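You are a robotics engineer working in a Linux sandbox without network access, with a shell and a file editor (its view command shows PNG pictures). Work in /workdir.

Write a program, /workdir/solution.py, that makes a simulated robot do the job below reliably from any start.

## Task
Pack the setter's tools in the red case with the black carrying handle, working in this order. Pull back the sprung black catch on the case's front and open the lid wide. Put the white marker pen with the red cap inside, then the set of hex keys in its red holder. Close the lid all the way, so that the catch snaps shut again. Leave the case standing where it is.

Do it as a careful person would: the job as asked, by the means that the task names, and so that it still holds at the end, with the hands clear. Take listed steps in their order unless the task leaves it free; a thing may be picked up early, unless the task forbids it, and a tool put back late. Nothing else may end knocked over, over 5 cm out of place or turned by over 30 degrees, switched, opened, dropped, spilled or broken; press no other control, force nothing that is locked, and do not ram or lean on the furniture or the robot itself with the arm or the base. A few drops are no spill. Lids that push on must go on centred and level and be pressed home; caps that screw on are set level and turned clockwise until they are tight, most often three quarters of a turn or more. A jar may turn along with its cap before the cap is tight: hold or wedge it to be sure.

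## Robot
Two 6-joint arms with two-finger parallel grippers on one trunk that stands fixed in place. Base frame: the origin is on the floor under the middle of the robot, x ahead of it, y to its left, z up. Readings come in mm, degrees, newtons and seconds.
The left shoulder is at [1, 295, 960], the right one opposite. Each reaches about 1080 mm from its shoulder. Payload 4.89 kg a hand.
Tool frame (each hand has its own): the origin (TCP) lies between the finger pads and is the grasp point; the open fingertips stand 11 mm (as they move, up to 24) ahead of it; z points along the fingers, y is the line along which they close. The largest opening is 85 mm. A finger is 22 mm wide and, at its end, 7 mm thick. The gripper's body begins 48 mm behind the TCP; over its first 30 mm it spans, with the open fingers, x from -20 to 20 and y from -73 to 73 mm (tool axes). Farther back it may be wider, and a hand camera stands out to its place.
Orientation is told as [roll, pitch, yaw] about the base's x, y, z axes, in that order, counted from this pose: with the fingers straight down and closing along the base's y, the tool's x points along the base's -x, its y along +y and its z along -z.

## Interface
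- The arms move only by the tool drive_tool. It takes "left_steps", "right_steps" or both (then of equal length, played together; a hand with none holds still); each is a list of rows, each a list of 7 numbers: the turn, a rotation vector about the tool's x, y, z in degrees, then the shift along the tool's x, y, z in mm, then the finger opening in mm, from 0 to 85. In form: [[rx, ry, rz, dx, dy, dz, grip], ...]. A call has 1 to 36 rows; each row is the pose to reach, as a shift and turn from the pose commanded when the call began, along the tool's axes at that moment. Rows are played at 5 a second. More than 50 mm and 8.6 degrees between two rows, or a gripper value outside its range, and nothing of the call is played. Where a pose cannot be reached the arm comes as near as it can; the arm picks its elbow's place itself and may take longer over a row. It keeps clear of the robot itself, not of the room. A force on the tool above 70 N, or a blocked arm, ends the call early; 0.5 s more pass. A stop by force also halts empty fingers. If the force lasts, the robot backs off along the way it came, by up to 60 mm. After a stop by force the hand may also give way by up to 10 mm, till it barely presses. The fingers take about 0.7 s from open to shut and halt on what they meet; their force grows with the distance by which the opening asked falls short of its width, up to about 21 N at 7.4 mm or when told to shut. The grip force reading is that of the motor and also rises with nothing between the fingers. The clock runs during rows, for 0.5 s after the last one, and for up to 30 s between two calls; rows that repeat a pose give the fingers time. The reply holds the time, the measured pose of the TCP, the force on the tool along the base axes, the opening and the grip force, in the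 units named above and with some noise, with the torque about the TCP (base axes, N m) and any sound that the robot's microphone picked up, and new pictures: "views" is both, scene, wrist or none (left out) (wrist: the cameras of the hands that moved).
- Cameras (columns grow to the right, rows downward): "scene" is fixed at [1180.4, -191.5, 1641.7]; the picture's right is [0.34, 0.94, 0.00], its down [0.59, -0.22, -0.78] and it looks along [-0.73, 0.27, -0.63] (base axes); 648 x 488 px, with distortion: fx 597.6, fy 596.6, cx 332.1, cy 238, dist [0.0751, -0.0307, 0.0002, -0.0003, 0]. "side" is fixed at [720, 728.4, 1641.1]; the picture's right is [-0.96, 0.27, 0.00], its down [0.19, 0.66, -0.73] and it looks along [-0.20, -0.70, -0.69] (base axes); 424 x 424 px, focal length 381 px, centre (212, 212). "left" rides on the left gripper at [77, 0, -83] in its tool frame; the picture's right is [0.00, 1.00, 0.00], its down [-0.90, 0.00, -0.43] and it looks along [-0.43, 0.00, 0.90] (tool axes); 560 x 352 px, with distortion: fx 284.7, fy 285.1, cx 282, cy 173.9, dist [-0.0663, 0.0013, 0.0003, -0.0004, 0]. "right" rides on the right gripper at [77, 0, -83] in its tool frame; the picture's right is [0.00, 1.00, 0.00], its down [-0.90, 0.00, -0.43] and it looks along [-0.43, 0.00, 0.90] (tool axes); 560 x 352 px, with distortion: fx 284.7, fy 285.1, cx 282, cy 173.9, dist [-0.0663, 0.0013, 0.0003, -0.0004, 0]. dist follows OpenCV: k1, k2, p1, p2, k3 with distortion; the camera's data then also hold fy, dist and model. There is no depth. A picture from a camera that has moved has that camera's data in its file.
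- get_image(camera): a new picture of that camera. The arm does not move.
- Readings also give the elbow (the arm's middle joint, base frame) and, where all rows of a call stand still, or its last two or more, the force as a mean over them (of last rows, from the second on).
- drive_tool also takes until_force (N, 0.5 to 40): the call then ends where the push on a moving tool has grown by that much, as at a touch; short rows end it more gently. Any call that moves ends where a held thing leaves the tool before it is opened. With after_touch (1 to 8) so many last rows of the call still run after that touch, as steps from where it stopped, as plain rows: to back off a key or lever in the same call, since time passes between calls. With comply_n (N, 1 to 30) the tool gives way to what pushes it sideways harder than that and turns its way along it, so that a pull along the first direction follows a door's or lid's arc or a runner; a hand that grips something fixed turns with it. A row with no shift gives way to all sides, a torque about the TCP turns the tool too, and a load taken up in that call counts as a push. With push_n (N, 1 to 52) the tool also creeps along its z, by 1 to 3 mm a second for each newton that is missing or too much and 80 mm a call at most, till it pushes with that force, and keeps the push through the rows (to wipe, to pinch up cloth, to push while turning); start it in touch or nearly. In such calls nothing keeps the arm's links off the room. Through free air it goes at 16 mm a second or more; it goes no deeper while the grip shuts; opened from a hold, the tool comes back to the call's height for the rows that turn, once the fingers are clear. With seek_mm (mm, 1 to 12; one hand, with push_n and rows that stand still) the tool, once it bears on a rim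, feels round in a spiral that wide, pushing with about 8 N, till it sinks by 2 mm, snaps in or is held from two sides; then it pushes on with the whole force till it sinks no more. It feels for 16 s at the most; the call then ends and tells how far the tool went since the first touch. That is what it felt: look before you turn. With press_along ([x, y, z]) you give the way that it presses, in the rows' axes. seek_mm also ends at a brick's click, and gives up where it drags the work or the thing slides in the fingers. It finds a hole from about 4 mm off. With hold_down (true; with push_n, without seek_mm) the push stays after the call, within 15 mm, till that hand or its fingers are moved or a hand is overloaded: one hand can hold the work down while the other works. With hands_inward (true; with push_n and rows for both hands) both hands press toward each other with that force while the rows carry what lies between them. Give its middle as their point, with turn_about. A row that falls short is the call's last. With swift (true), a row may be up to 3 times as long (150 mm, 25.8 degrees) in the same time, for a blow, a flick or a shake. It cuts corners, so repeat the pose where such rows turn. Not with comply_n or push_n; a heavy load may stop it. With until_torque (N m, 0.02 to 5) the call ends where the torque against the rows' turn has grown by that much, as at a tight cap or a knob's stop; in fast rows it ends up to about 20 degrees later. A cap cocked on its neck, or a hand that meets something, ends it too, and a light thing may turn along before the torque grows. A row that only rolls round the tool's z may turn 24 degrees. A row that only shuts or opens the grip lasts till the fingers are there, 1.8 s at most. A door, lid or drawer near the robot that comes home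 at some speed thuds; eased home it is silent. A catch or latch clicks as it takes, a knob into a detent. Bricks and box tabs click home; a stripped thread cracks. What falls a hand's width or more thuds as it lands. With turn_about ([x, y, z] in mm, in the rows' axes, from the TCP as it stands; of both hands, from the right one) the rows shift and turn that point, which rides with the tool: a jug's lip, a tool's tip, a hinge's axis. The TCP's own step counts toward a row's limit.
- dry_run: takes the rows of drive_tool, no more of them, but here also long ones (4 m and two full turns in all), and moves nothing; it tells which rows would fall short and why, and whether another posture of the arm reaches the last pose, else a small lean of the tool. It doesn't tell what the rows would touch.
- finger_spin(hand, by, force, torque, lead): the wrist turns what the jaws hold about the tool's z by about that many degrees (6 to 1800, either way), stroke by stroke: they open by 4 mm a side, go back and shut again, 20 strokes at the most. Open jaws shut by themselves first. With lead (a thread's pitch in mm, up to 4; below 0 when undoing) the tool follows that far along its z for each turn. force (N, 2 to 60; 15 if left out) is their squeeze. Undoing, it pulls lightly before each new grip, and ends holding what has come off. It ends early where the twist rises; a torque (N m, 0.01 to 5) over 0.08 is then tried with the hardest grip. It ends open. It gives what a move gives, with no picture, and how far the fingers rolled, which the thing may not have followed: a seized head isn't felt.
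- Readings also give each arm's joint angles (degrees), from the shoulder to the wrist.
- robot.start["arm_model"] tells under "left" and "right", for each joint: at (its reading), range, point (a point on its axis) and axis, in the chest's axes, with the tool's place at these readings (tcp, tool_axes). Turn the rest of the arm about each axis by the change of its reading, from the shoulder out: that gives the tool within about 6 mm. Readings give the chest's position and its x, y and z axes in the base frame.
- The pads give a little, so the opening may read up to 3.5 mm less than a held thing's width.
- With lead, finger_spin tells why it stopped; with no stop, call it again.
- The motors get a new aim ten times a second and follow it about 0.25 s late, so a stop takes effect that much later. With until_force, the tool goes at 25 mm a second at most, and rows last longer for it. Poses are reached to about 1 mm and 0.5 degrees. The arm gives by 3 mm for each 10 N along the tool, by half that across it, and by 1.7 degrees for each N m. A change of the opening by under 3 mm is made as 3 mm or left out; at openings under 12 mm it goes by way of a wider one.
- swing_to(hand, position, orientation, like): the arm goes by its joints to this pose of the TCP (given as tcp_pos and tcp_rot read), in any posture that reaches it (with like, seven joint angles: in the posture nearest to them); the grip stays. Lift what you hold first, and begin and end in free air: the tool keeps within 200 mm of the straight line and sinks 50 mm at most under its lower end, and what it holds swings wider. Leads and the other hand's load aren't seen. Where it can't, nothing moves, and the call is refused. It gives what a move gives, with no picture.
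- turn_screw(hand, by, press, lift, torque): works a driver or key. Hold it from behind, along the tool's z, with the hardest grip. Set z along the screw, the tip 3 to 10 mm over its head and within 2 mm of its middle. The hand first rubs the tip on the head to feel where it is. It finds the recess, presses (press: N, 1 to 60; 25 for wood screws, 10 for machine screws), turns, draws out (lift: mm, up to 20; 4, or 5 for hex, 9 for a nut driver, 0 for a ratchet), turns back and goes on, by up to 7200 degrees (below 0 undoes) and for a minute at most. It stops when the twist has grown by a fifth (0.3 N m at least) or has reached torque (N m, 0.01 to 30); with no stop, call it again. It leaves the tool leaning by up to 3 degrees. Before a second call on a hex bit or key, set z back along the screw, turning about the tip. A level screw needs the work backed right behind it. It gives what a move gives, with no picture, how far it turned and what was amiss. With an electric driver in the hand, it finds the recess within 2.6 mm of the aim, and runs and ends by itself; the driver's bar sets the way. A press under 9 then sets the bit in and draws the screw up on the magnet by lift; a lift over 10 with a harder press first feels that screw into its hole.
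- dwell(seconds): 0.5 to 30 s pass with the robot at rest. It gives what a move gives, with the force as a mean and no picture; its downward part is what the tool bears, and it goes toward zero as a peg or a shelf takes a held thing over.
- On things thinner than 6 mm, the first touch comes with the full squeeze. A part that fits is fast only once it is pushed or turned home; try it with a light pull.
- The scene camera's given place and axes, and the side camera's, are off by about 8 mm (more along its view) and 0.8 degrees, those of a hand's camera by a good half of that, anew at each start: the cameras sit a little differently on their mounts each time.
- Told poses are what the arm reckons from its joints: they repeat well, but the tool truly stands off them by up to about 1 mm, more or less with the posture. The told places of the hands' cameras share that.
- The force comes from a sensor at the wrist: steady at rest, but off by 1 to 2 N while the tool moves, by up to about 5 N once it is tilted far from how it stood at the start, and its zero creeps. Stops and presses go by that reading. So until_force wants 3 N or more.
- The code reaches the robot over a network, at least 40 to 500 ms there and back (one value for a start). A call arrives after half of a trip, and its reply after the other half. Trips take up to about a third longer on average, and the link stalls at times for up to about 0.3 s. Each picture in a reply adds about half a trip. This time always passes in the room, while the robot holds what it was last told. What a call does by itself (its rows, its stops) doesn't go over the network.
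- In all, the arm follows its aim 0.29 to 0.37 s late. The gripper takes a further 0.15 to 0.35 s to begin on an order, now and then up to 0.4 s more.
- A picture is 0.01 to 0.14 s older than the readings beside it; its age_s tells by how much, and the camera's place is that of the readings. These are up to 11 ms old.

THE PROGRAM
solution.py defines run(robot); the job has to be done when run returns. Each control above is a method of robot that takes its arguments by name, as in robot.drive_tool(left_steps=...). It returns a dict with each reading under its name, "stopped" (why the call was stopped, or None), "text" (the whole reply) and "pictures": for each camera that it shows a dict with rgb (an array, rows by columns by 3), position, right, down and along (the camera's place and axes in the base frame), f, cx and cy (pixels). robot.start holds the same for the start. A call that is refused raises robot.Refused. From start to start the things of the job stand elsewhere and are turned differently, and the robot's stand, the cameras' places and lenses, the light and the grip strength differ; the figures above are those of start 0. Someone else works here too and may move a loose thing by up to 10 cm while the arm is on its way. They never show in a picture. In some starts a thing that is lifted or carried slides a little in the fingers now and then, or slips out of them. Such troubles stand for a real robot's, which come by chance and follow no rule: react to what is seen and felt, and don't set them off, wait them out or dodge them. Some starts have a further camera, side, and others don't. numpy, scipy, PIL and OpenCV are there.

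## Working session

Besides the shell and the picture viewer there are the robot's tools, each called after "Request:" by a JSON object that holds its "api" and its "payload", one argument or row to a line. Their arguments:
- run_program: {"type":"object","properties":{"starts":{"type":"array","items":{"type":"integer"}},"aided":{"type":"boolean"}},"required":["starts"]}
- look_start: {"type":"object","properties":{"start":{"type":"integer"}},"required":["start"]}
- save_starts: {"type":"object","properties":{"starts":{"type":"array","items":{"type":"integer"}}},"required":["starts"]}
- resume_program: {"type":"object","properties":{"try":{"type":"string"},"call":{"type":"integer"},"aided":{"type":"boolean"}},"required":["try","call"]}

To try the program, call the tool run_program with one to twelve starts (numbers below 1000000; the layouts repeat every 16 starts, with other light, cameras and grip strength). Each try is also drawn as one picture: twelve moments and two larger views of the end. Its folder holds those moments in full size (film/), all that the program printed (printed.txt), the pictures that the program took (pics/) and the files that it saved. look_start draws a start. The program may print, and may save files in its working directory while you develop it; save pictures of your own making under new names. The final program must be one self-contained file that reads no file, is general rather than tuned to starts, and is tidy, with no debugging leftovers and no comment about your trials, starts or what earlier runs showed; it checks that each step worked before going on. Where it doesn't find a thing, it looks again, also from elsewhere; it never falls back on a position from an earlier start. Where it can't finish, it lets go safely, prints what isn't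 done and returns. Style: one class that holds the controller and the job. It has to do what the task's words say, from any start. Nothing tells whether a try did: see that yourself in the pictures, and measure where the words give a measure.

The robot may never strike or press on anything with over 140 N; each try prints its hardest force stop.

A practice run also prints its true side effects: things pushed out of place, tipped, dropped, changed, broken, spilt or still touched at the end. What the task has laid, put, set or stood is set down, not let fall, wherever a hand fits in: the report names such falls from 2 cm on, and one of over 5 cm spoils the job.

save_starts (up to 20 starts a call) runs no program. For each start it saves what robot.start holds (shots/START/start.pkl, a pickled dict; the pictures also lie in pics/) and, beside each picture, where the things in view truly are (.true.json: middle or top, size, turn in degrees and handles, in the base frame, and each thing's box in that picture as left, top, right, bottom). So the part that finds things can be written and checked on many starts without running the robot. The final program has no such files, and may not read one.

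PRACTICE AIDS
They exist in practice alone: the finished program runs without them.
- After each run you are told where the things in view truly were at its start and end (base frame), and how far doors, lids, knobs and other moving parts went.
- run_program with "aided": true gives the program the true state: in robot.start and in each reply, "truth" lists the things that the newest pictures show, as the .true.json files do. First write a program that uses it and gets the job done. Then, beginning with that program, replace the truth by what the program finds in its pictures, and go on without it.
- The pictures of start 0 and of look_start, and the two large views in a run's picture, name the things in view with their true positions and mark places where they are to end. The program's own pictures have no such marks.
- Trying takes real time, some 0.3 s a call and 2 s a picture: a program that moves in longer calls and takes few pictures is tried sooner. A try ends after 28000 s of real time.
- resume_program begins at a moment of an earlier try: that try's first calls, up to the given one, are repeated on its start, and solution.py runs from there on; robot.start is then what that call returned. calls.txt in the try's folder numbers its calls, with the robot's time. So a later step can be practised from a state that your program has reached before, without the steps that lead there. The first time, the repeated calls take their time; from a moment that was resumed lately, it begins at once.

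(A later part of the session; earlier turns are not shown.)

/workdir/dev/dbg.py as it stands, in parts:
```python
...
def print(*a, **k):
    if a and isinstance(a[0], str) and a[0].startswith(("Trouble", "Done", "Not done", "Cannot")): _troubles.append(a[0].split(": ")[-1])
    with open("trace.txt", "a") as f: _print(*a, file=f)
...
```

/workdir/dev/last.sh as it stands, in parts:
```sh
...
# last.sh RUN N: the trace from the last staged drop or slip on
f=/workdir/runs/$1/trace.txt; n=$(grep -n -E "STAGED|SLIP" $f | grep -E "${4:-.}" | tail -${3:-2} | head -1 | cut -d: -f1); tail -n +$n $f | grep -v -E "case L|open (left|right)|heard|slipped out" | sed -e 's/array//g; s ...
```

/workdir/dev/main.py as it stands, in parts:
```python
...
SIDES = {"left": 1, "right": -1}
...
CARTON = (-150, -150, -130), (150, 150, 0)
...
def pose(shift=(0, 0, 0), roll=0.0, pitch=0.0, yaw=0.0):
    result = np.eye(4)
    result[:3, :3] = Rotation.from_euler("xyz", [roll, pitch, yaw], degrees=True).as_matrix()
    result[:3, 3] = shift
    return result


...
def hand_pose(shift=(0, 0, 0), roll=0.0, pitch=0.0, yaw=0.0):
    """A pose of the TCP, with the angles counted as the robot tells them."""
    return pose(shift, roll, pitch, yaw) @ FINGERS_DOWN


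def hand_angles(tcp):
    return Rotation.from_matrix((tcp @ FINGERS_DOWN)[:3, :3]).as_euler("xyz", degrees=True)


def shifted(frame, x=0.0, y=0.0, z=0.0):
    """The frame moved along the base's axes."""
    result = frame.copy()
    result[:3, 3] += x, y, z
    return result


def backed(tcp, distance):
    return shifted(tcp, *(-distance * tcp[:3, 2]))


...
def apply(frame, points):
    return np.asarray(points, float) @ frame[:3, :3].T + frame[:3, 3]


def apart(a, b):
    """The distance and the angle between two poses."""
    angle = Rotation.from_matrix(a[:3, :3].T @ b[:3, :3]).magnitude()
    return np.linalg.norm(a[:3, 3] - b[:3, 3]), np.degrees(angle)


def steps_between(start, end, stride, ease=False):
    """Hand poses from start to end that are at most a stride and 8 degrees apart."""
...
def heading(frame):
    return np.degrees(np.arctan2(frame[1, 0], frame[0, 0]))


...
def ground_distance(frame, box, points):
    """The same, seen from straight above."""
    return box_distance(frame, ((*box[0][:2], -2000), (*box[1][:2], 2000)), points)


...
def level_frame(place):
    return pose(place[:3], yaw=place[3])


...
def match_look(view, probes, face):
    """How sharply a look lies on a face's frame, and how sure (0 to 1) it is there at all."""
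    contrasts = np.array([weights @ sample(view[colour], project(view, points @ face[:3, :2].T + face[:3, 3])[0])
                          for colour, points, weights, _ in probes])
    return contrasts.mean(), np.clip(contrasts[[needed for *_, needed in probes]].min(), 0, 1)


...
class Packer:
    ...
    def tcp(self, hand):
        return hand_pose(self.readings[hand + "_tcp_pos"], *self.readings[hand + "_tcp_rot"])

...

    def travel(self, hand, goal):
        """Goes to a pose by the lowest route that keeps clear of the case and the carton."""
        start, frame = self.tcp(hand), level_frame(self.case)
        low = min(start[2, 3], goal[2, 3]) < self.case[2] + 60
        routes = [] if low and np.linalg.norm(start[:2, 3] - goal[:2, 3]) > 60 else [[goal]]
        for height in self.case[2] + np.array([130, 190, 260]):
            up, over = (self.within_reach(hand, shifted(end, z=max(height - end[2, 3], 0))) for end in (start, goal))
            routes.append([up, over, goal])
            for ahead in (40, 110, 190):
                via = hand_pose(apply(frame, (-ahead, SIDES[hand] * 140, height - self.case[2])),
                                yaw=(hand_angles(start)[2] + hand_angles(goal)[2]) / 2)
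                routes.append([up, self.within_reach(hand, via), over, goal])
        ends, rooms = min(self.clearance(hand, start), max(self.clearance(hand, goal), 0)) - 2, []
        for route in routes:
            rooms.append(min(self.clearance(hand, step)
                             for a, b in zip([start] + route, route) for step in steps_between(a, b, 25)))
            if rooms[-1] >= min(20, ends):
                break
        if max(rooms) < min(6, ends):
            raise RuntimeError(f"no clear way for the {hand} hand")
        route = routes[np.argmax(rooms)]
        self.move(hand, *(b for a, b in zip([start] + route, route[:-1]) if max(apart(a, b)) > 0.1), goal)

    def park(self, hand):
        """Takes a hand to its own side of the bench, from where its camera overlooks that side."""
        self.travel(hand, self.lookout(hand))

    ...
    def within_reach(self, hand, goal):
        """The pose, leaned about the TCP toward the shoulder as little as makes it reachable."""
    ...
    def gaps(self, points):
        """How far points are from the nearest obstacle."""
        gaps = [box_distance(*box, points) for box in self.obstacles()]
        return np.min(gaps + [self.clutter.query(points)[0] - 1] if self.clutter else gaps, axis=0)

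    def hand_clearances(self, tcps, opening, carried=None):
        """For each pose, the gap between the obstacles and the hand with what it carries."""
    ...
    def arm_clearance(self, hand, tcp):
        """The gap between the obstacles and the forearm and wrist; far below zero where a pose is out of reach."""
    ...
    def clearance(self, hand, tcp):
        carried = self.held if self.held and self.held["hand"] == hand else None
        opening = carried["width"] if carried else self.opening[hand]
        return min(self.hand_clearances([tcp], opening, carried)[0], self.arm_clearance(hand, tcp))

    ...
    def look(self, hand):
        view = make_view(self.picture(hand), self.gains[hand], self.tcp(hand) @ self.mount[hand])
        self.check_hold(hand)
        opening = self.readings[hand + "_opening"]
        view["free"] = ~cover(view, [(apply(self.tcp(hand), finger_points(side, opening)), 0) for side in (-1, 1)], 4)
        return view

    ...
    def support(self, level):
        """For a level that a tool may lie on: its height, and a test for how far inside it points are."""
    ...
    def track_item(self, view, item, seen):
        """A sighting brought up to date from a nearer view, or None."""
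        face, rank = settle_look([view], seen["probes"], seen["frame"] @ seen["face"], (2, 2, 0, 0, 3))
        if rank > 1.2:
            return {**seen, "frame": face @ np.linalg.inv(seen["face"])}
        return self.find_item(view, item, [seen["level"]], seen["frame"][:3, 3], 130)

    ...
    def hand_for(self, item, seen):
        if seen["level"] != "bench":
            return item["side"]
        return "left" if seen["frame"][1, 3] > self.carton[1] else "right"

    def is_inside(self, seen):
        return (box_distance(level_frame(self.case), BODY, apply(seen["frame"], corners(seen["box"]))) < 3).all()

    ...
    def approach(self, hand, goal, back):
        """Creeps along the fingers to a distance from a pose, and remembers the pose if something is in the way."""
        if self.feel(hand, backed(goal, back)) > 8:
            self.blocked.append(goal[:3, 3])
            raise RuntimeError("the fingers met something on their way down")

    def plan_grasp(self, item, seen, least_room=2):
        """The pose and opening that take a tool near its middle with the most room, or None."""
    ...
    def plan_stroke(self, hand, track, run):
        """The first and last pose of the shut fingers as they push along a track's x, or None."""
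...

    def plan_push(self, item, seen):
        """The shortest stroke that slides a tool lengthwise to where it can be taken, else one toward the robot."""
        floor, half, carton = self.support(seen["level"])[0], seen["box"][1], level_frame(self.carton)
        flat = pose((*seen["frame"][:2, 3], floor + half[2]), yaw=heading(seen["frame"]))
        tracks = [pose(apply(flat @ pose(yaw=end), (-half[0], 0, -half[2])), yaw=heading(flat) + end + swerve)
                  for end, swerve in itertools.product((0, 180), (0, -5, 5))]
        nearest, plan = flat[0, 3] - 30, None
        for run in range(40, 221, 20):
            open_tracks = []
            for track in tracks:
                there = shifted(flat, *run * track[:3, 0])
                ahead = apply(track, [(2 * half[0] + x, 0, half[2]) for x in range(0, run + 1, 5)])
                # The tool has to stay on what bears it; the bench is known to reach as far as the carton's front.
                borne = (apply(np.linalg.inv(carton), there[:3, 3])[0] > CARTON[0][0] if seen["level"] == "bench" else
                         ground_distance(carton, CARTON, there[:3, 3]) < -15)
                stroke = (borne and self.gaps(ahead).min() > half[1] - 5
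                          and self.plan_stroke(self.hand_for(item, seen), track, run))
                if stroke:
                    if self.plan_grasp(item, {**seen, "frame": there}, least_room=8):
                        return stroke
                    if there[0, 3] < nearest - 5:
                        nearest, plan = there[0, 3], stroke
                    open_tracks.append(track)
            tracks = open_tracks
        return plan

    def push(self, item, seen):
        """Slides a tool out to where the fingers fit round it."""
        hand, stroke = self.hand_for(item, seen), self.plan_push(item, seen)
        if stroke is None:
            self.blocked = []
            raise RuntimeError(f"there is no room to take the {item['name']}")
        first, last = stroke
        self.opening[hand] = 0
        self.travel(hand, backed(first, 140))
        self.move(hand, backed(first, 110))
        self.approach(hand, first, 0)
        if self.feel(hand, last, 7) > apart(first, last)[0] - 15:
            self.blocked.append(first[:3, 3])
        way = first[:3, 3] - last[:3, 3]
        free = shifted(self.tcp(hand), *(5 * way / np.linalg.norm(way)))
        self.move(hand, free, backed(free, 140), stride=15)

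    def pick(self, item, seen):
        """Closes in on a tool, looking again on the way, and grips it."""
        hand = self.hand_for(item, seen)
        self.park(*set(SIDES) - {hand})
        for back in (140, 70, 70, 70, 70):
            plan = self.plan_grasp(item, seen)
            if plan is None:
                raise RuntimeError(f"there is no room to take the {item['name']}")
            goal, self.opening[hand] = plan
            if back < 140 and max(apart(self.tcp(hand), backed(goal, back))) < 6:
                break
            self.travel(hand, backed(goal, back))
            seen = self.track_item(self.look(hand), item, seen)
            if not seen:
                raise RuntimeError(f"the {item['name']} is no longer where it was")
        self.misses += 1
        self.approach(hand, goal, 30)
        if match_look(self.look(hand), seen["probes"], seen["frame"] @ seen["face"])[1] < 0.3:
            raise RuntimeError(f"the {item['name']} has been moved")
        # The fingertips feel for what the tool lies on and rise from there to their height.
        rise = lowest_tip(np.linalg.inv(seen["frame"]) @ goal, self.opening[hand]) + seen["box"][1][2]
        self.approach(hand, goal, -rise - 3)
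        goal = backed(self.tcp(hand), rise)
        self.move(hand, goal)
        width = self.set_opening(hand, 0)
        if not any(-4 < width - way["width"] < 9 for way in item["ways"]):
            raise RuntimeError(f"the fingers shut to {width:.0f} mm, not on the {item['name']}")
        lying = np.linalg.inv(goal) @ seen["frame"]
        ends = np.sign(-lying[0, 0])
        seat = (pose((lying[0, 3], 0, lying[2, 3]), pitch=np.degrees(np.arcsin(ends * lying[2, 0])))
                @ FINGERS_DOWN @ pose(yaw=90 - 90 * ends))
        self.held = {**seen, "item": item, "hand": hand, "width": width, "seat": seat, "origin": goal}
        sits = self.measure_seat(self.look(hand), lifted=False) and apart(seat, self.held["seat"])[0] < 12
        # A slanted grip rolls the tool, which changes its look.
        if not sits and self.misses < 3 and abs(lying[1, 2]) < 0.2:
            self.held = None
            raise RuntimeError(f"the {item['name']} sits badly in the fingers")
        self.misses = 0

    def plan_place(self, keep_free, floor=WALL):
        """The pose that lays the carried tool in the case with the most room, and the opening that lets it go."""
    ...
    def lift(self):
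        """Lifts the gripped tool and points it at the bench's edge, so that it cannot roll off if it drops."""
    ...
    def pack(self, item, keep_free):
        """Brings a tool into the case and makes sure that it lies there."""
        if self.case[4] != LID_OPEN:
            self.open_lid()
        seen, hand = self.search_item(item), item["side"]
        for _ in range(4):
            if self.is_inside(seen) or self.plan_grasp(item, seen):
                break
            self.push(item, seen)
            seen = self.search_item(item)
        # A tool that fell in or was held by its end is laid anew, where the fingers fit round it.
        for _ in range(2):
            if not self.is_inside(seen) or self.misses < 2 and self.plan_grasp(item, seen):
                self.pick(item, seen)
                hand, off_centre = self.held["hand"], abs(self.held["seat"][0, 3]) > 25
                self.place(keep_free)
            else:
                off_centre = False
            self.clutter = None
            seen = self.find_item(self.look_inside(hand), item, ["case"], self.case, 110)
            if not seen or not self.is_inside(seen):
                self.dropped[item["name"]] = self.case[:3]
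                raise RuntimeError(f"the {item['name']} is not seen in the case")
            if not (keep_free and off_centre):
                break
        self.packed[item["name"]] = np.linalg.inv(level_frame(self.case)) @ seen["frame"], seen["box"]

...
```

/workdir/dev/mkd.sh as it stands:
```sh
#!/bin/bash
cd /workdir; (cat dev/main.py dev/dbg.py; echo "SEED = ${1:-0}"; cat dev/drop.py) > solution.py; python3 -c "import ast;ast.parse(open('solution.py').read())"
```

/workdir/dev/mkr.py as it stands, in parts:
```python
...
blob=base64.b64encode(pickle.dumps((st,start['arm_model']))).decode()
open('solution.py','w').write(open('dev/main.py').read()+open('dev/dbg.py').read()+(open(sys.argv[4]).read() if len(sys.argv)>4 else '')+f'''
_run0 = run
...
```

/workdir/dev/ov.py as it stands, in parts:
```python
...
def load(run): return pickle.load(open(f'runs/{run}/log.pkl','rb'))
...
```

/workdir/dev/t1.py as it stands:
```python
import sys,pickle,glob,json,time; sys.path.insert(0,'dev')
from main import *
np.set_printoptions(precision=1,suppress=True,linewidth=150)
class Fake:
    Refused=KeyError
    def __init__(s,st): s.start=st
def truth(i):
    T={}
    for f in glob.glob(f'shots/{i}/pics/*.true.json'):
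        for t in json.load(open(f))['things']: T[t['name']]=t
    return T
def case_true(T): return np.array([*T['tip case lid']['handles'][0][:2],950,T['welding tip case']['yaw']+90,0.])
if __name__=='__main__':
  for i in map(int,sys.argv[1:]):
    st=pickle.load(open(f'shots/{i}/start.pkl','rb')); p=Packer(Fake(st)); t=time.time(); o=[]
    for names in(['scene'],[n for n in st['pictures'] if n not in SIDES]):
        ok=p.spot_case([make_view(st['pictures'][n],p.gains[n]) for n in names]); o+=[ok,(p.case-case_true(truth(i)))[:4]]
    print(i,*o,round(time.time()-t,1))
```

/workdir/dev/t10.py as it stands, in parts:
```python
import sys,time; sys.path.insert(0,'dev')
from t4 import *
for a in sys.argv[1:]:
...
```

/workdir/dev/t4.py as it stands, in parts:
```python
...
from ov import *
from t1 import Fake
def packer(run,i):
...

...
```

View /workdir/view/m.png

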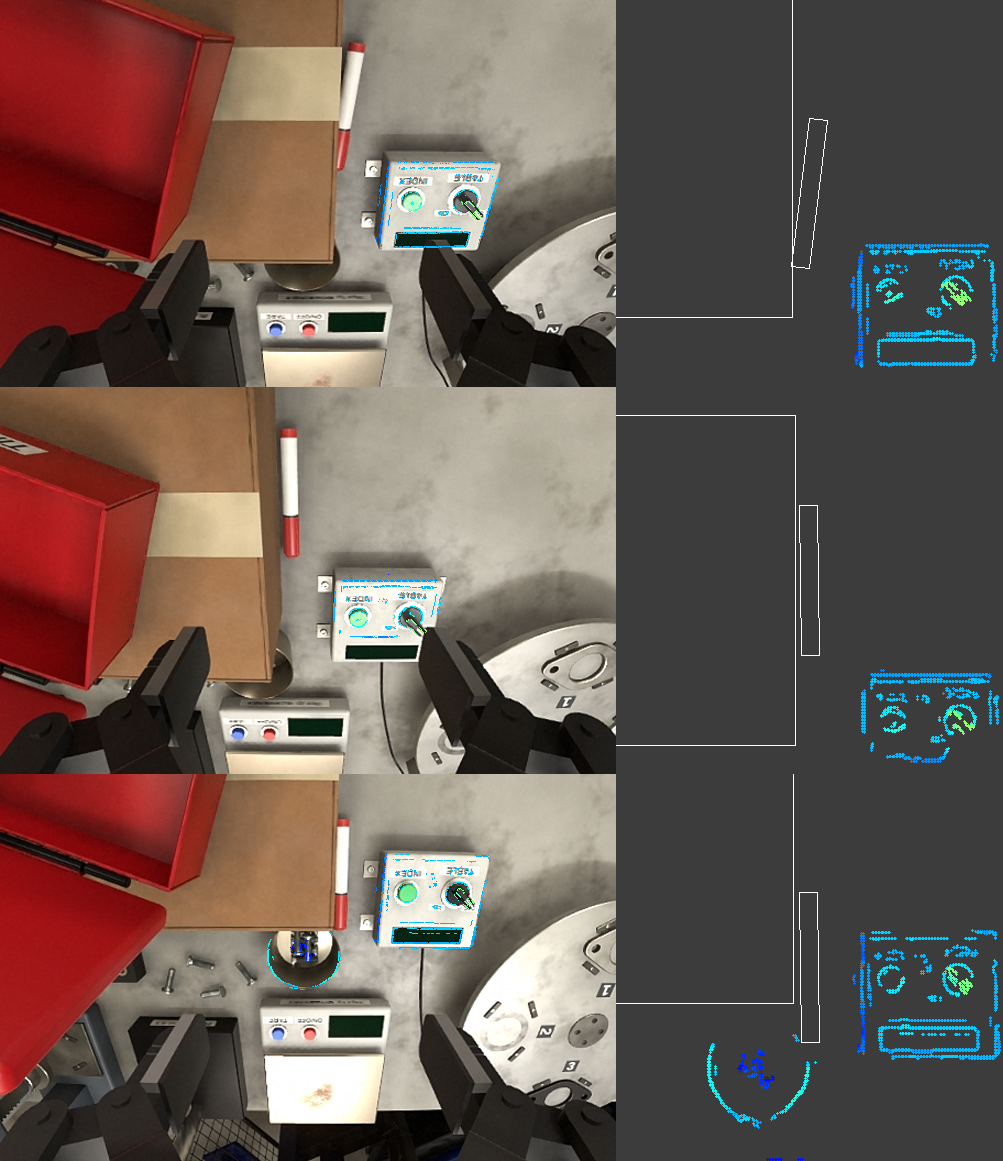

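```bash
cd /workdir; cat > dev/t18.py <<'E'
"""heights of the carry routes"""
import sys,glob,os; sys.path.insert(0,'dev')
from t4 import *
import main
for d in sys.argv[1:]:
    L=load(d)
    for i,e in enumerate(L):
        h=e['held']
        if not h or apart(e['tcp'],h['origin'])[0]>5: continue
        if i>0 and h['level']!='bench': continue
        p,e=packer(d,i); hand=h['hand']; p.opening[hand]=0; moves=[]
        def move(hand,*g,**k):
            moves.append(g); p.readings[hand+'_tcp_pos']=g[-1][:3,3]; p.readings[hand+'_tcp_rot']=hand_angles(g[-1])
        p.move=move
        goal,op=p.plan_place(h['item']['name'][0]=='m'); p.lift(); above=p.within_reach(hand,shifted(goal,z=85)); start=p.tcp(hand); p.travel(hand,above)
        inv=np.linalg.inv(level_frame(p.case))
        print(d,i,hand,[np.int32(apply(inv,g[:3,3])).tolist() for g in (start,)+moves[-1]],round(p.case[3]))
        if os.environ.get('V'):
            for hh in (130,190):
              route=[start]+[p.within_reach(hand,shifted(q,z=max(0,p.case[2]+hh-q[2,3]))) for q in (start,above)]+[above]
              for a,b in zip(route,route[1:]): print([(int(p.hand_clearances([s],16,p.held)[0]),int(p.arm_clearance(hand,s))) for s in steps_between(a,b,25)])
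E
V=1 python3 dev/t18.py 031_start227; python3 dev/t18.py $(cd runs; ls -d 022_*)
```

```text
031_start227 12 left [[-138, 370, -20], [-138, 370, 260], [1, 33, 260], [1, 33, 113]] -22
[(149, 268), (160, 285), (171, 303), (182, 319), (193, 334), (203, 349), (213, 365)]
[(192, 352), (173, 340), (155, 328), (138, 317), (125, 307), (114, 298), (92, 286), (70, 274), (53, 263), (42, 249), (39, 234), (39, 220), (40, 208), (26, 195), (16, 185)]
[(22, 175)]
[(150, 269), (162, 288), (174, 307), (186, 324), (198, 341), (208, 357), (220, 375), (234, 393), (249, 411)]
[(232, 397), (216, 383), (201, 369), (187, 356), (167, 343), (149, 331), (131, 319), (117, 309), (106, 296), (101, 282), (92, 269), (74, 257), (56, 245), (42, 235), (31, 226)]
[(23, 212), (18, 199), (15, 186), (22, 175)]
022_start200 12 left [[-125, 261, -18], [-125, 261, 130], [-1, 30, 130], [-1, 30, 114]] -23
022_start200 20 right [[181, -316, -17], [181, -316, 130], [-40, -140, 130], [3, -44, 130], [3, -44, 116]] -23
022_start201 12 left [[-26, 351, -19], [-26, 351, 129], [-1, 18, 129], [-1, 18, 114]] -3
022_start201 21 right [[-39, -510, -18], [-39, -510, 130], [3, -44, 130], [3, -44, 114]] -3
022_start202 12 left [[-104, 330, -18], [-104, 330, 130], [-40, 140, 130], [1, 33, 130], [1, 33, 114]] -16
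022_start202 20 right [[67, -454, -17], [67, -454, 130], [4, -43, 130], [4, -43, 116]] -16
022_start203 12 left [[-128, 164, -18], [-128, 164, 130], [0, 30, 130], [0, 30, 114]] -42
022_start203 20 right [[292, -287, -18], [292, -287, 130], [-40, -139, 130], [0, -40, 130], [0, -40, 115]] -42
022_start204 12 left [[87, 204, -19], [87, 204, 130], [-40, 139, 130], [0, 30, 130], [0, 30, 123]] 25
022_start204 20 right [[-211, -318, -17], [-211, -318, 129], [-7, -44, 129], [-7, -44, 116]] 25
022_start205 12 left [[126, 367, -18], [126, 367, 130], [-40, 140, 130], [1, 30, 130], [1, 30, 114]] 18
022_start205 20 right [[-106, -415, -17], [-106, -415, 129], [-8, -47, 129], [-8, -47, 115]] 18
022_start206 12 left [[157, 383, -20], [157, 383, 129], [-39, 140, 129], [-1, 33, 129], [-1, 33, 113]] 29
022_start206 22 left [[32, 259, -20], [32, 259, 129], [-39, 140, 129], [-1, 33, 129], [-1, 33, 113]] 29
022_start206 31 right [[-300, -373, -18], [-300, -373, 129], [-7, -44, 129], [-7, -44, 114]] 29
022_start206 41 right [[-206, -238, -16], [-206, -238, 129], [-3, -44, 129], [-3, -44, 120]] 29
022_start206 51 right [[-197, -179, -16], [-197, -179, 129], [-3, -44, 129], [-3, -44, 120]] 29
022_start207 12 left [[-152, 315, -19], [-152, 315, 129], [-1, 30, 129], [-1, 30, 114]] -24
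022_start207 20 right [[106, -237, -18], [106, -237, 130], [-40, -140, 130], [4, -43, 130], [4, -43, 114]] -24
022_start208 12 left [[-194, 317, -19], [-194, 317, 129], [-1, 30, 129], [-1, 30, 114]] -37
022_start208 20 right [[59, -349, -18], [59, -349, 130], [4, -43, 130], [4, -43, 115]] -37
022_start209 12 left [[-23, 201, -19], [-23, 201, 129], [1, 25, 129], [1, 25, 114]] -8
022_start209 20 right [[49, -596, -17], [49, -596, 130], [4, -47, 130], [4, -47, 115]] -8
022_start210 12 left [[-68, 316, -19], [-68, 316, 130], [0, 29, 130], [0, 29, 114]] -14
022_start210 20 right [[-111, -438, -18], [-111, -438, 130], [3, -44, 130], [3, -44, 115]] -13
022_start211 12 left [[-144, 369, -18], [-144, 369, 260], [1, 33, 260], [1, 33, 115]] -22
022_start211 22 left [[-230, 422, -18], [-230, 422, 130], [-6, 23, 130], [-6, 23, 115]] -22
```

```bash
cd /workdir; python3 - <<'E'
s=open('dev/main.py').read()
def rep(a,b,n=1):
    global s
    assert s.count(a)==n,(a,s.count(a)); s=s.replace(a,b)
old=s[s.index('    def travel(self'):s.index('    def park(self')]
rep(old,'''    def routes(self, hand, start, goal):
        """Ways to a pose, each with a cost that grows with its height and its detour."""
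        if min(start[2, 3], goal[2, 3]) > self.case[2] + 60 or np.linalg.norm(start[:2, 3] - goal[:2, 3]) < 60:
            yield 0, [goal]
        yaw = (hand_angles(start)[2] + hand_angles(goal)[2]) / 2
        for cost, height in (0.5, 130), (4, 190), (8, 260):
            up, over = (self.within_reach(hand, shifted(end, z=max(self.case[2] + height - end[2, 3], 0)))
                        for end in (start, goal))
            yield cost, [up, over, goal]
            for ahead in 40, 110, 190:
                via = hand_pose(apply(level_frame(self.case), (-ahead, SIDES[hand] * 140, height)), yaw=yaw)
                yield cost + ahead / 60, [up, self.within_reach(hand, via), over, goal]

    def travel(self, hand, goal):
        """Goes to a pose by a low route that keeps clear of the case and the carton."""
        start, best, chosen = self.tcp(hand), -np.inf, None
        enough = min(20, self.clearance(hand, start) - 2, max(self.clearance(hand, goal), 0) - 2)
        for cost, route in self.routes(hand, start, goal):
            if enough - cost <= best:
                break
            room = min(enough, *(self.clearance(hand, step)
                                 for a, b in zip([start] + route, route) for step in steps_between(a, b, 25)))
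            if room >= min(6, enough) and room - cost > best:
                best, chosen = room - cost, route
        if chosen is None:
            raise RuntimeError(f"there is no clear way for the {hand} hand")
        self.move(hand, *(b for a, b in zip([start] + chosen, chosen[:-1]) if max(apart(a, b)) > 0.1), goal)

''')
old=s[s.index('    def plan_push(self'):s.index('    def push(self')]
rep(old,'''    def slides(self, item, seen, end):
        """Longer and longer strokes against one end of a tool, each with the frame that it slides the tool to."""
        floor, half, carton = self.support(seen["level"])[0], seen["box"][1], level_frame(self.carton)
        flat = pose((*seen["frame"][:2, 3], floor + half[2]), yaw=heading(seen["frame"]))
        foot = apply(flat @ pose(yaw=end), (-half[0], 0, -half[2]))
        tracks = [pose(foot, yaw=heading(flat) + end + swerve) for swerve in (0, -5, 5)]
        for run in range(40, 221, 20):
            tracks, untried = [], tracks
            for track in untried:
                there = shifted(flat, *run * track[:3, 0])
                ahead = apply(track, [(2 * half[0] + x, 0, half[2]) for x in range(0, run + 1, 5)])
                # The tool has to stay on what bears it; the bench is known to reach as far as the carton's front.
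                borne = (apply(np.linalg.inv(carton), there[:3, 3])[0] > CARTON[0][0] if seen["level"] == "bench" else
                         ground_distance(carton, CARTON, there[:3, 3]) < -15)
                if borne and self.gaps(ahead).min() > half[1] - 5:
                    stroke = self.plan_stroke(self.hand_for(item, seen), track, run)
                    if stroke:
                        tracks.append(track)
                        yield stroke, there

    def plan_push(self, item, seen):
        """A stroke that slides a tool to where it can be taken, by choice toward the robot, where the bench is free."""
        for end in sorted((0, 180), key=lambda end: np.cos(np.radians(heading(seen["frame"]) + end))):
            nearest, plan = seen["frame"][0, 3] - 30, None
            for stroke, there in self.slides(item, seen, end):
                if self.plan_grasp(item, {**seen, "frame": there}, least_room=8):
                    return stroke
                if there[0, 3] < nearest:
                    nearest, plan = there[0, 3] - 5, stroke
            if plan:
                return plan
        return None

''')
old=s[s.index('    def pick(self'):s.index('        # The fingertips feel for')]
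rep(old,'''    def pick(self, item, seen):
        """Closes in on a tool, looking again on the way, and grips it."""
        hand = self.hand_for(item, seen)
        self.park(*set(SIDES) - {hand})
        # A tool that keeps going out of sight is hidden from close by; then the touch has to do.
        self.misses += 1
        by_sight = self.misses < 3
        for back in (140, 70, 70, 70, 70):
            plan = self.plan_grasp(item, seen)
            if plan is None:
                raise RuntimeError(f"there is no room to take the {item['name']}")
            goal, self.opening[hand] = plan
            if back < 140 and max(apart(self.tcp(hand), backed(goal, back))) < 6:
                break
            self.travel(hand, backed(goal, back))
            tracked = self.track_item(self.look(hand), item, seen)
            if by_sight and not tracked:
                raise RuntimeError(f"the {item['name']} is no longer where it was")
            seen = tracked or seen
        self.approach(hand, goal, 30)
        if by_sight and match_look(self.look(hand), seen["probes"], seen["frame"] @ seen["face"])[1] < 0.3:
            raise RuntimeError(f"the {item['name']} has been moved")
''')
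rep('if not sits and self.misses < 3 and abs(lying[1, 2]) < 0.2:','if by_sight and not sits and abs(lying[1, 2]) < 0.2:')
rep('if not self.is_inside(seen) or self.misses < 2 and self.plan_grasp(item, seen):','if not self.is_inside(seen) or self.misses < 4 and self.plan_grasp(item, seen):')
open('dev/main.py','w').write(s)
E
python3 dev/t18.py 031_start227 022_start211 022_start206;  python3 dev/t10.py 031_start227:18 031_start227:24 031_start227:30 029_start215:40 030_start219:187
```

```text
031_start227 12 left [[-138, 370, -20], [-138, 370, 130], [1, 33, 130], [1, 33, 113]] -22
022_start211 12 left [[-144, 369, -18], [-144, 369, 130], [1, 33, 130], [1, 33, 115]] -22
022_start211 22 left [[-230, 422, -18], [-230, 422, 130], [-6, 23, 130], [-6, 23, 115]] -22
022_start206 12 left [[157, 383, -20], [157, 383, 129], [-39, 140, 129], [-1, 33, 129], [-1, 33, 113]] 29
022_start206 22 left [[32, 259, -20], [32, 259, 129], [-39, 140, 129], [-1, 33, 129], [-1, 33, 113]] 29
022_start206 31 right [[-300, -373, -18], [-300, -373, 129], [-7, -44, 129], [-7, -44, 114]] 29
022_start206 41 right [[-206, -238, -16], [-206, -238, 129], [-3, -44, 129], [-3, -44, 120]] 29
022_start206 51 right [[-197, -179, -16], [-197, -179, 129], [-3, -44, 129], [-3, -44, 120]] 29
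031_start227:18 [689.8 117.7 829.3] -6.7500000000000115
 grasp None 0.7
 push ([array([774.7, 124.6, 849.2]), array([729.7, 133.9, 849.2])], array([ 0. , 24. , 78.2]), array([3.5, 5.7])) 3.3
031_start227:24 [652.2 114.2 829.3] 0.7499999999999951
 grasp None 0.6
 push ([array([734. , 129.3, 849.2]), array([608. , 127.7, 849.2])], array([ 0. , 24. , 90.7]), array([5.7, 5.7])) 9.1
031_start227:30 [769.5 116.  829.3] 0.7500000000000006
 grasp (array([57. ,  6.5, 22.6]), array([-16.3,  11.5,  -2.6]), array([2.4])) 0.5
 push ([array([686.5, 123.7, 849.2]), array([792. , 134.3, 849.2])], array([ 0. , 24. , 95.8]), array([2.7, 4.2])) 6.7
029_start215:40 [524.7 159.9 827.6] 0.0
 grasp None 0.4
 push ([array([606.7, 182.8, 844.2]), array([560.7, 182.8, 844.2])], array([ 0., 50., 90.]), array([11.8, 10.4])) 1.1
030_start219:187 [ 559.9 -169.4  833.1] -179.24316751316618
 grasp None 0.4
 push ([array([ 627.1, -181.6,  847.5]), array([ 581.1, -182.2,  847.5])], array([ -0. , -32. ,  90.8]), array([9. , 9.7])) 0.5
```

```bash
cd /workdir; cp dev/main.py dev/main_v7.py; bash dev/mkd.sh 2
```

```text
(no output)
```

Request:
{"api": "run_program", "payload": {
  "starts": [230,231,232,233,234,235],
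  "aided": true
}}

```text
start 230: the program ran to its end; ended at 1443 s after 575 calls; force stops 0; side effects: paint marker was dropped, not set down; picture: runs/032_start230/film.png
truly, at the start (base frame, mm): tip case lid middle [662.0, 17.0, 1026.0], turned to -0.0 degrees (shut 0.0, open 100.0); marker pen middle [666.0, 334.0, 829.0], turned -23.0 degrees; welding tip case middle [664.0, 17.0, 983.0], turned -79.0 degrees; hex key set middle [515.0, -305.0, 834.0], turned -164.0 degrees; tip case catch middle [585.0, 2.0, 1003.0], turned to -0.0 degrees (shut 0.0, open 40.0); taped carton middle [650.0, 0.0, 885.0], turned -90.0 degrees
truly, at the end (base frame, mm): tip case lid middle [662.0, 18.0, 1026.0], turned to -0.0 degrees (shut 0.0, open 100.0); marker pen middle [656.0, 48.0, 963.0], turned -41.0 degrees; welding tip case middle [663.0, 18.0, 983.0], turned -80.0 degrees; hex key set middle [660.0, -23.0, 972.0], turned 140.0 degrees; tip case catch middle [585.0, 4.0, 1003.0], turned to -0.0 degrees (shut 0.0, open 40.0); round table power switch middle [781.0, 302.0, 872.0], turned to 0.0 degrees (shut 0.0, open 90.0); round table index button middle [781.0, 241.0, 865.0], slid to -0.0 (shut 0.0, open 4.0); bare studded flange middle [785.0, -415.0, 837.0], turned -98.0 degrees; steel flange middle [837.0, 525.0, 891.0], turned -90.0 degrees
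truly, parts that move: tip case lid turns from 0 (shut) to 100 (open) degrees: -0 at the start, -0 to 100 on the way, -0 at the end; tip case catch turns from 0 (shut) to 40 (open) degrees: -0 at the start, -0 to 38.5 on the way, -0 at the end; round table power switch turns from 0 (shut) to 90 (open) degrees: 0 at the start, 0 to 0 on the way, 0 at the end; round table index button slides from 0 (shut) to 4 (open) mm: -0 at the start, -0 to -0 on the way, -0 at the end; first press button slides from 0 (shut) to 4 (open) mm: -0 at the start, -0 to -0 on the way, -0 at the end; gauge plunger slides from 0 (shut) to 70 (open) mm: 0 at the start, 0 to 0 on the way, 0 at the end; small round table turns from 0 (shut) to 360 (open) degrees: -0 at the start, -0 to -0 on the way, -0 at the end; arbor press ram slides from 0 (shut) to 42 (open) mm: 0 at the start, 0 to 0 on the way, 0 at the end
staged 8 {'the marker pen has been moved.': 1, 'the hex key set sits badly in the fingers.': 6, 'both tools are in the case and its catch is sh': 1}

start 231: the program ran to its end; ended at 917 s after 401 calls; force stops 0; side effects: paint marker was dropped, not set down; marker pen was let fall 7 cm into its place; picture: runs/032_start231/film.png
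truly, at the start (base frame, mm): tip case lid middle [535.0, 67.0, 1026.0], turned to -0.0 degrees (shut 0.0, open 100.0); marker pen middle [544.0, 235.0, 829.0], turned 30.0 degrees; welding tip case middle [537.0, 67.0, 983.0], turned -95.0 degrees; hex key set middle [524.0, -325.0, 834.0], turned 12.0 degrees; tip case catch middle [457.0, 74.0, 1003.0], turned to -0.0 degrees (shut 0.0, open 40.0)
truly, at the end (base frame, mm): tip case lid middle [532.0, 70.0, 1026.0], turned to -0.0 degrees (shut 0.0, open 100.0); marker pen middle [531.0, 76.0, 962.0], turned -135.0 degrees; welding tip case middle [534.0, 70.0, 983.0], turned -96.0 degrees; hex key set middle [544.0, 27.0, 968.0], turned 55.0 degrees; tip case catch middle [454.0, 78.0, 1003.0], turned to -0.0 degrees (shut 0.0, open 40.0)
truly, parts that move: tip case lid turns from 0 (shut) to 100 (open) degrees: -0 at the start, -0 to 100 on the way, -0 at the end; tip case catch turns from 0 (shut) to 40 (open) degrees: -0 at the start, -0 to 36 on the way, -0 at the end; round table power switch turns from 0 (shut) to 90 (open) degrees: 0 at the start, 0 to 0 on the way, 0 at the end; round table index button slides from 0 (shut) to 4 (open) mm: -0 at the start, -0 to -0 on the way, -0 at the end; gauge plunger slides from 0 (shut) to 70 (open) mm: 0 at the start, 0 to 0 on the way, 0 at the end; scale power button slides from 0 (shut) to 4 (open) mm: -0 at the start, -0 to -0 on the way, -0 at the end; scale tare button slides from 0 (shut) to 4 (open) mm: -0 at the start, -0 to -0 on the way, -0 at the end; small round table turns from 0 (shut) to 360 (open) degrees: -0 at the start, -0 to -0 on the way, -0 at the end
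staged 8 {'the hex key set has been moved.': 1, 'both tools are in the case and its catch is sh': 1}

start 232: the program ran to its end; ended at 2174 s after 470 calls; force stops 0; side effects: hex keys was dropped, not set down; paint marker was dropped, not set down; marker pen was let fall 6 cm into its place; picture: runs/032_start232/film.png
truly, at the start (base frame, mm): tip case lid middle [640.0, -76.0, 1026.0], turned to -0.0 degrees (shut 0.0, open 100.0); marker pen middle [628.0, 213.0, 829.0], turned 129.0 degrees; welding tip case middle [642.0, -76.0, 983.0], turned -113.0 degrees; hex key set middle [686.0, -442.0, 834.0], turned 136.0 degrees; tip case catch middle [569.0, -45.0, 1003.0], turned to -0.0 degrees (shut 0.0, open 40.0)
truly, at the end (base frame, mm): tip case lid middle [732.0, -117.0, 1084.0], turned to 100.0 degrees (shut 0.0, open 100.0); marker pen middle [654.0, -60.0, 962.0], turned -143.0 degrees; welding tip case middle [641.0, -78.0, 983.0], turned -113.0 degrees; hex key set middle [78.0, -197.0, 64.0], turned -65.0 degrees; tip case catch middle [724.0, -113.0, 1165.0], turned to -0.0 degrees (shut 0.0, open 40.0); round table power switch middle [831.0, 252.0, 872.0], turned to 0.0 degrees (shut 0.0, open 90.0); round table index button middle [831.0, 191.0, 865.0], slid to -0.0 (shut 0.0, open 4.0); taped carton middle [700.0, -50.0, 885.0], turned -90.0 degrees; steel flange middle [887.0, 475.0, 891.0], turned -90.0 degrees
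truly, parts that move: tip case lid turns from 0 (shut) to 100 (open) degrees: -0 at the start, -0 to 100 on the way, 100 at the end; tip case catch turns from 0 (shut) to 40 (open) degrees: -0 at the start, -0 to 31.3 on the way, -0 at the end; round table power switch turns from 0 (shut) to 90 (open) degrees: 0 at the start, 0 to 0 on the way, 0 at the end; round table index button slides from 0 (shut) to 4 (open) mm: -0 at the start, -0 to -0 on the way, -0 at the end; scale power button slides from 0 (shut) to 4 (open) mm: -0 at the start, -0 to -0 on the way, -0 at the end; first press button slides from 0 (shut) to 4 (open) mm: -0 at the start, -0 to -0 on the way, -0 at the end; reset button slides from 0 (shut) to 4 (open) mm: -0 at the start, -0 to -0 on the way, -0 at the end; upper bench drawer slides from 0 (shut) to 360 (open) mm: 0 at the start, 0 to 0 on the way, 0 at the end
staged 7 {'the marker pen has been moved.': 1, 'the fingers shut to 0 mm, not on the marker pe': 1, 'the hex key set is nowhere to be seen.': 5, 'packing the hex key set, closing the lid, clea': 1}

start 233: the program ran to its end; ended at 734 s after 345 calls; force stops 0; side effects: paint marker was dropped, not set down; marker pen was let fall 9 cm into its place; picture: runs/032_start233/film.png
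truly, at the start (base frame, mm): tip case lid middle [693.0, 56.0, 1026.0], turned to -0.0 degrees (shut 0.0, open 100.0); marker pen middle [683.0, 409.0, 829.0], turned -167.0 degrees; welding tip case middle [695.0, 56.0, 983.0], turned -93.0 degrees; hex key set middle [625.0, -536.0, 834.0], turned -63.0 degrees; tip case catch middle [615.0, 60.0, 1003.0], turned to -0.0 degrees (shut 0.0, open 40.0)
truly, at the end (base frame, mm): tip case lid middle [691.0, 56.0, 1026.0], turned to -0.0 degrees (shut 0.0, open 100.0); marker pen middle [691.0, 73.0, 962.0], turned -133.0 degrees; welding tip case middle [693.0, 56.0, 983.0], turned -92.0 degrees; hex key set middle [704.0, 8.0, 968.0], turned 47.0 degrees; tip case catch middle [613.0, 60.0, 1003.0], turned to -0.0 degrees (shut 0.0, open 40.0); round table power switch middle [831.0, 302.0, 872.0], turned to 0.0 degrees (shut 0.0, open 90.0); round table index button middle [831.0, 241.0, 865.0], slid to -0.0 (shut 0.0, open 4.0)
truly, parts that move: tip case lid turns from 0 (shut) to 100 (open) degrees: -0 at the start, -0 to 100 on the way, -0 at the end; tip case catch turns from 0 (shut) to 40 (open) degrees: -0 at the start, -0 to 39 on the way, -0 at the end; round table power switch turns from 0 (shut) to 90 (open) degrees: 0 at the start, 0 to 0 on the way, 0 at the end; round table index button slides from 0 (shut) to 4 (open) mm: -0 at the start, -0 to -0 on the way, -0 at the end; gauge plunger slides from 0 (shut) to 70 (open) mm: 0 at the start, 0 to 0 on the way, 0 at the end; small round table turns from 0 (shut) to 360 (open) degrees: -0 at the start, -0 to -0 on the way, -0 at the end; reset button slides from 0 (shut) to 4 (open) mm: -0 at the start, -0 to -0 on the way, -0 at the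 end; first press button slides from 0 (shut) to 4 (open) mm: -0 at the start, -0 to -0 on the way, -0 at the end
staged 8 {'both tools are in the case and its catch is sh': 1}

start 234: the program ran to its end; ended at 1092 s after 413 calls; force stops 0; side effects: paint marker was dropped, not set down; hex keys was dropped, not set down; marker pen was let fall 5 cm into its place; hex key set was let fall 8 cm into its place; picture: runs/032_start234/film.png
truly, at the start (base frame, mm): tip case lid middle [612.0, 26.0, 1026.0], turned to -0.0 degrees (shut 0.0, open 100.0); marker pen middle [598.0, 374.0, 829.0], turned -56.0 degrees; welding tip case middle [614.0, 26.0, 983.0], turned -106.0 degrees; hex key set middle [554.0, -430.0, 834.0], turned 114.0 degrees; tip case catch middle [537.0, 47.0, 1003.0], turned to -0.0 degrees (shut 0.0, open 40.0); taped carton middle [650.0, 0.0, 885.0], turned -90.0 degrees
truly, at the end (base frame, mm): tip case lid middle [612.0, 31.0, 1026.0], turned to -0.0 degrees (shut 0.0, open 100.0); marker pen middle [611.0, 57.0, 964.0], turned 53.0 degrees; welding tip case middle [613.0, 30.0, 983.0], turned -106.0 degrees; hex key set middle [625.0, 10.0, 968.0], turned -136.0 degrees; tip case catch middle [536.0, 53.0, 1003.0], turned to -0.0 degrees (shut 0.0, open 40.0); round table power switch middle [781.0, 302.0, 872.0], turned to 0.0 degrees (shut 0.0, open 90.0); round table index button middle [781.0, 241.0, 865.0], slid to -0.0 (shut 0.0, open 4.0)
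truly, parts that move: tip case lid turns from 0 (shut) to 100 (open) degrees: -0 at the start, -0 to 100 on the way, -0 at the end; tip case catch turns from 0 (shut) to 40 (open) degrees: -0 at the start, -0 to 38 on the way, -0 at the end; round table power switch turns from 0 (shut) to 90 (open) degrees: 0 at the start, 0 to 0 on the way, 0 at the end; round table index button slides from 0 (shut) to 4 (open) mm: -0 at the start, -0 to -0 on the way, -0 at the end; gauge plunger slides from 0 (shut) to 70 (open) mm: 0 at the start, 0 to 0 on the way, 0 at the end; small round table turns from 0 (shut) to 360 (open) degrees: -0 at the start, -0 to -0 on the way, -0 at the end; upper bench drawer slides from 0 (shut) to 360 (open) mm: 0 at the start, 0 to 0 on the way, 0 at the end; first press button slides from 0 (shut) to 4 (open) mm: -0 at the start, -0 to -0 on the way, -0 at the end
staged 8 {'the hex key set sits badly in the fingers.': 1, 'the fingers met something on their way down.': 1, 'both tools are in the case and its catch is sh': 1}

start 235: the program ran to its end; ended at 1779 s after 702 calls; force stops 0; side effects: paint marker was dropped, not set down; picture: runs/032_start235/film.png
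truly, at the start (base frame, mm): tip case lid middle [646.0, 49.0, 1026.0], turned to -0.0 degrees (shut 0.0, open 100.0); marker pen middle [660.0, 256.0, 829.0], turned 144.0 degrees; welding tip case middle [647.0, 48.0, 983.0], turned -132.0 degrees; hex key set middle [674.0, -362.0, 834.0], turned -175.0 degrees; tip case catch middle [587.0, 102.0, 1003.0], turned to -0.0 degrees (shut 0.0, open 40.0); taped carton middle [650.0, 0.0, 885.0], turned -90.0 degrees; round table index button middle [781.0, 241.0, 865.0], slid to -0.0 (shut 0.0, open 4.0); round table power switch middle [781.0, 302.0, 872.0], turned to 0.0 degrees (shut 0.0, open 90.0)
truly, at the end (base frame, mm): tip case lid middle [644.0, 50.0, 1026.0], turned to -0.0 degrees (shut 0.0, open 100.0); marker pen middle [644.0, 82.0, 962.0], turned -154.0 degrees; welding tip case middle [645.0, 49.0, 983.0], turned -131.0 degrees; hex key set middle [617.0, 13.0, 968.0], turned -171.0 degrees; tip case catch middle [585.0, 102.0, 1003.0], turned to -0.0 degrees (shut 0.0, open 40.0); round table power switch middle [781.0, 302.0, 872.0], turned to 0.0 degrees (shut 0.0, open 90.0); round table index button middle [781.0, 241.0, 865.0], slid to -0.0 (shut 0.0, open 4.0)
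truly, parts that move: tip case lid turns from 0 (shut) to 100 (open) degrees: -0 at the start, -0 to 100 on the way, -0 at the end; tip case catch turns from 0 (shut) to 40 (open) degrees: -0 at the start, -0 to 38.4 on the way, -0 at the end; round table index button slides from 0 (shut) to 4 (open) mm: -0 at the start, -0 to -0 on the way, -0 at the end; round table power switch turns from 0 (shut) to 90 (open) degrees: 0 at the start, 0 to 0 on the way, 0 at the end; gauge plunger slides from 0 (shut) to 70 (open) mm: 0 at the start, 0 to 0 on the way, 0 at the end; scale power button slides from 0 (shut) to 4 (open) mm: -0 at the start, -0 to -0 on the way, -0 at the end; small round table turns from 0 (shut) to 360 (open) degrees: -0 at the start, -0 to -0 on the way, -0 at the end; first press button slides from 0 (shut) to 4 (open) mm: -0 at the start, -0 to -0 on the way, -0 at the end
staged 8 {'the marker pen is no longer where it was.': 2, 'the fingers shut to 0 mm, not on the marker pe': 1, 'there is no room to take the marker pen.': 1, 'both tools are in the case and its catch is sh': 1}
```

```bash
cd /workdir; grep -h -E "STAGED hex" runs/029*/trace.txt runs/03[0-2]*/trace.txt | python3 -c "
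import sys,re
R=[]
for l in sys.stdin:
    v=[list(map(float,x.split())) for x in re.findall(r'\[([-0-9. ]+)\]',l)]
    R.append((v[0],v[1],v[2]))
print(len(R))
for a,b,c in sorted(R,key=lambda r:r[0][1]):
    if b[2]<-20 and (abs(a[1])<150 or b[2]<-200): print([round(x) for x in a],'-> carton',[round(x) for x in c])
"; for s in 230 235; do grep -B7 -E "Trouble.*(sits badly|shut to|no longer|no room)" runs/032_start$s/trace.txt | grep -E "Trouble|inspect|grasp|seat|open .* 0 |push" | sed -e 's/array//g; s/np.float64//g; s/  */ /g' | cut -c1-160 | head -22; done
```

```text
48
[-18, -187, 130] -> carton [-390, -18, -935]
[-32, -144, 130] -> carton [-2, -299, -116]
[-40, -140, 130] -> carton [-624, -145, -886]
[-86, -121, 130] -> carton [-549, -333, -932]
[-29, -119, 130] -> carton [-89, -227, -112]
[7, -54, 130] -> carton [-99, -422, -111]
[7, -45, 130] -> carton [-99, -422, -111]
[806s c311] inspect L107 ('carton', ([ 613.2, -145.2, 968.2]), 178, 'slope', 0) clutter None true ([613.0, -144.0, 968.0], 178.0, 90, [950.0, 986.0])
[806s c311] grasp ([38.0, 0.0, 10.0], [0.0, 0.0, -2.0], 50.0) 17.8
[827s c321] open right 0 -> 27.9 36.6
[828s c322] seat L111 [-37. 0. 9.5] -> [-37. 0. 9.5] tilt -0.1 False true [-36.6 0.9 8. ]
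Trouble packing the hex key set: the hex key set sits badly in the fingers.
[901s c343] inspect L119 ('carton', ([ 613.3, -145.4, 968.2]), -2, 'slope', 0) clutter None true ([613.0, -144.0, 968.0], 178.0, 90, [950.0, 986.0])
[901s c343] grasp ([-38.0, -0.0, 10.0], [0.0, 0.0, -2.0], 50.0) 17.7
[922s c353] open right 0 -> 27.9 36.6
[924s c354] seat L123 [-37.7 0. 9.7] -> [-37.7 0. 9.7] tilt -0.1 False true [-36.8 1.2 9.5]
Trouble packing the hex key set: the hex key set sits badly in the fingers.
[1060s c403] inspect L140 ('carton', ([ 612.2, -146.3, 968.1]), 178, 'slope', 0) clutter None true ([613.0, -145.0, 968.0], 178.0, 90, [950.0, 986.0])
[1060s c403] grasp ([28.0, -0.0, 10.0], [0.0, 0.0, -2.0], 50.0) 10.0
[1068s c406] grasp ([38.0, 0.0, 10.0], [0.0, 0.0, -2.0], 50.0) 19.7
[1082s c413] open right 0 -> 27.9 37.1
[1084s c414] seat L144 [-38.2 0. 9.9] -> [-38.2 0. 9.9] tilt -0.0 False true [-38.2 0.5 10.3]
Trouble packing the hex key set: the hex key set sits badly in the fingers.
[1117s c430] inspect L150 ('carton', ([ 612.7, -146.4, 968.1]), 178, 'slope', 0) clutter None true ([613.0, -145.0, 968.0], 178.0, 90, [950.0, 986.0])
[1139s c440] open right 0 -> 27.9 37.2
[1140s c441] seat L154 [-38.1 0. 9.7] -> [-38.1 0. 9.7] tilt 0.1 False true [-38.5 0.8 8.9]
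Trouble packing the hex key set: the hex key set sits badly in the fingers.
[1236s c485] inspect L169 ('carton', ([ 610. , -147.3, 968.1]), 178, 'slope', 0) clutter None true ([610.0, -146.0, 968.0], 178.0, 90, [950.0, 986.0])
[1236s c485] grasp ([28.0, -0.0, 10.0], [0.0, 0.0, -2.0], 50.0) 12.3
[172s c72] grasp ([2.0, 0.0, 17.0], [0.0, -0.0, -53.0], 38.5) 12.9
[179s c74] grasp ([2.0, 10.0, 24.0], [24.0, 0.0, -88.0], 27.1101049646137) 9.7
[185s c76] grasp ([-46.0, 3.0, 20.0], [8.0, 12.0, -100.0], 38.7087596514401) 17.9
Trouble packing the marker pen: the marker pen is no longer where it was.
[226s c93] inspect L29 ('rim', ([635.9, 162.4, 891.5]), -11, 'slope', 44) clutter None true ([615.0, 168.0, 829.0], 171.0, 144, [815.0, 843.0])
[226s c93] grasp ([-54.0, 10.0, 24.0], [-24.0, -44.0, -11.0], 27.1101049646137) 6.8
Trouble packing the marker pen: the marker pen is no longer where it was.
[275s c112] inspect L36 ('rim', ([634.2, 159.3, 903. ]), -11, 'slope', 36) clutter None true ([615.0, 168.0, 829.0], 171.0, 144, [815.0, 843.0])
[275s c112] grasp ([-54.0, 10.0, 24.0], [-24.0, -36.0, -11.0], 27.1101049646137) 4.2
[306s c121] open left 0 -> 0.0 22.9
Trouble packing the marker pen: the fingers shut to 0 mm, not on the marker pen.
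[1247s c495] inspect L182 None clutter None true ([649.0, 173.0, 828.0], -174.0, 145, [814.0, 842.0])
[1286s c509] inspect L188 ('rim', ([659.7, 169.3, 909.7]), 2, 'slope', 49) clutter None true ([649.0, 173.0, 828.0], -174.0, 145, [814.0, 842.0])
[1286s c509] grasp None None
[1286s c509] push None
Trouble packing the marker pen: there is no room to take the marker pen.
```

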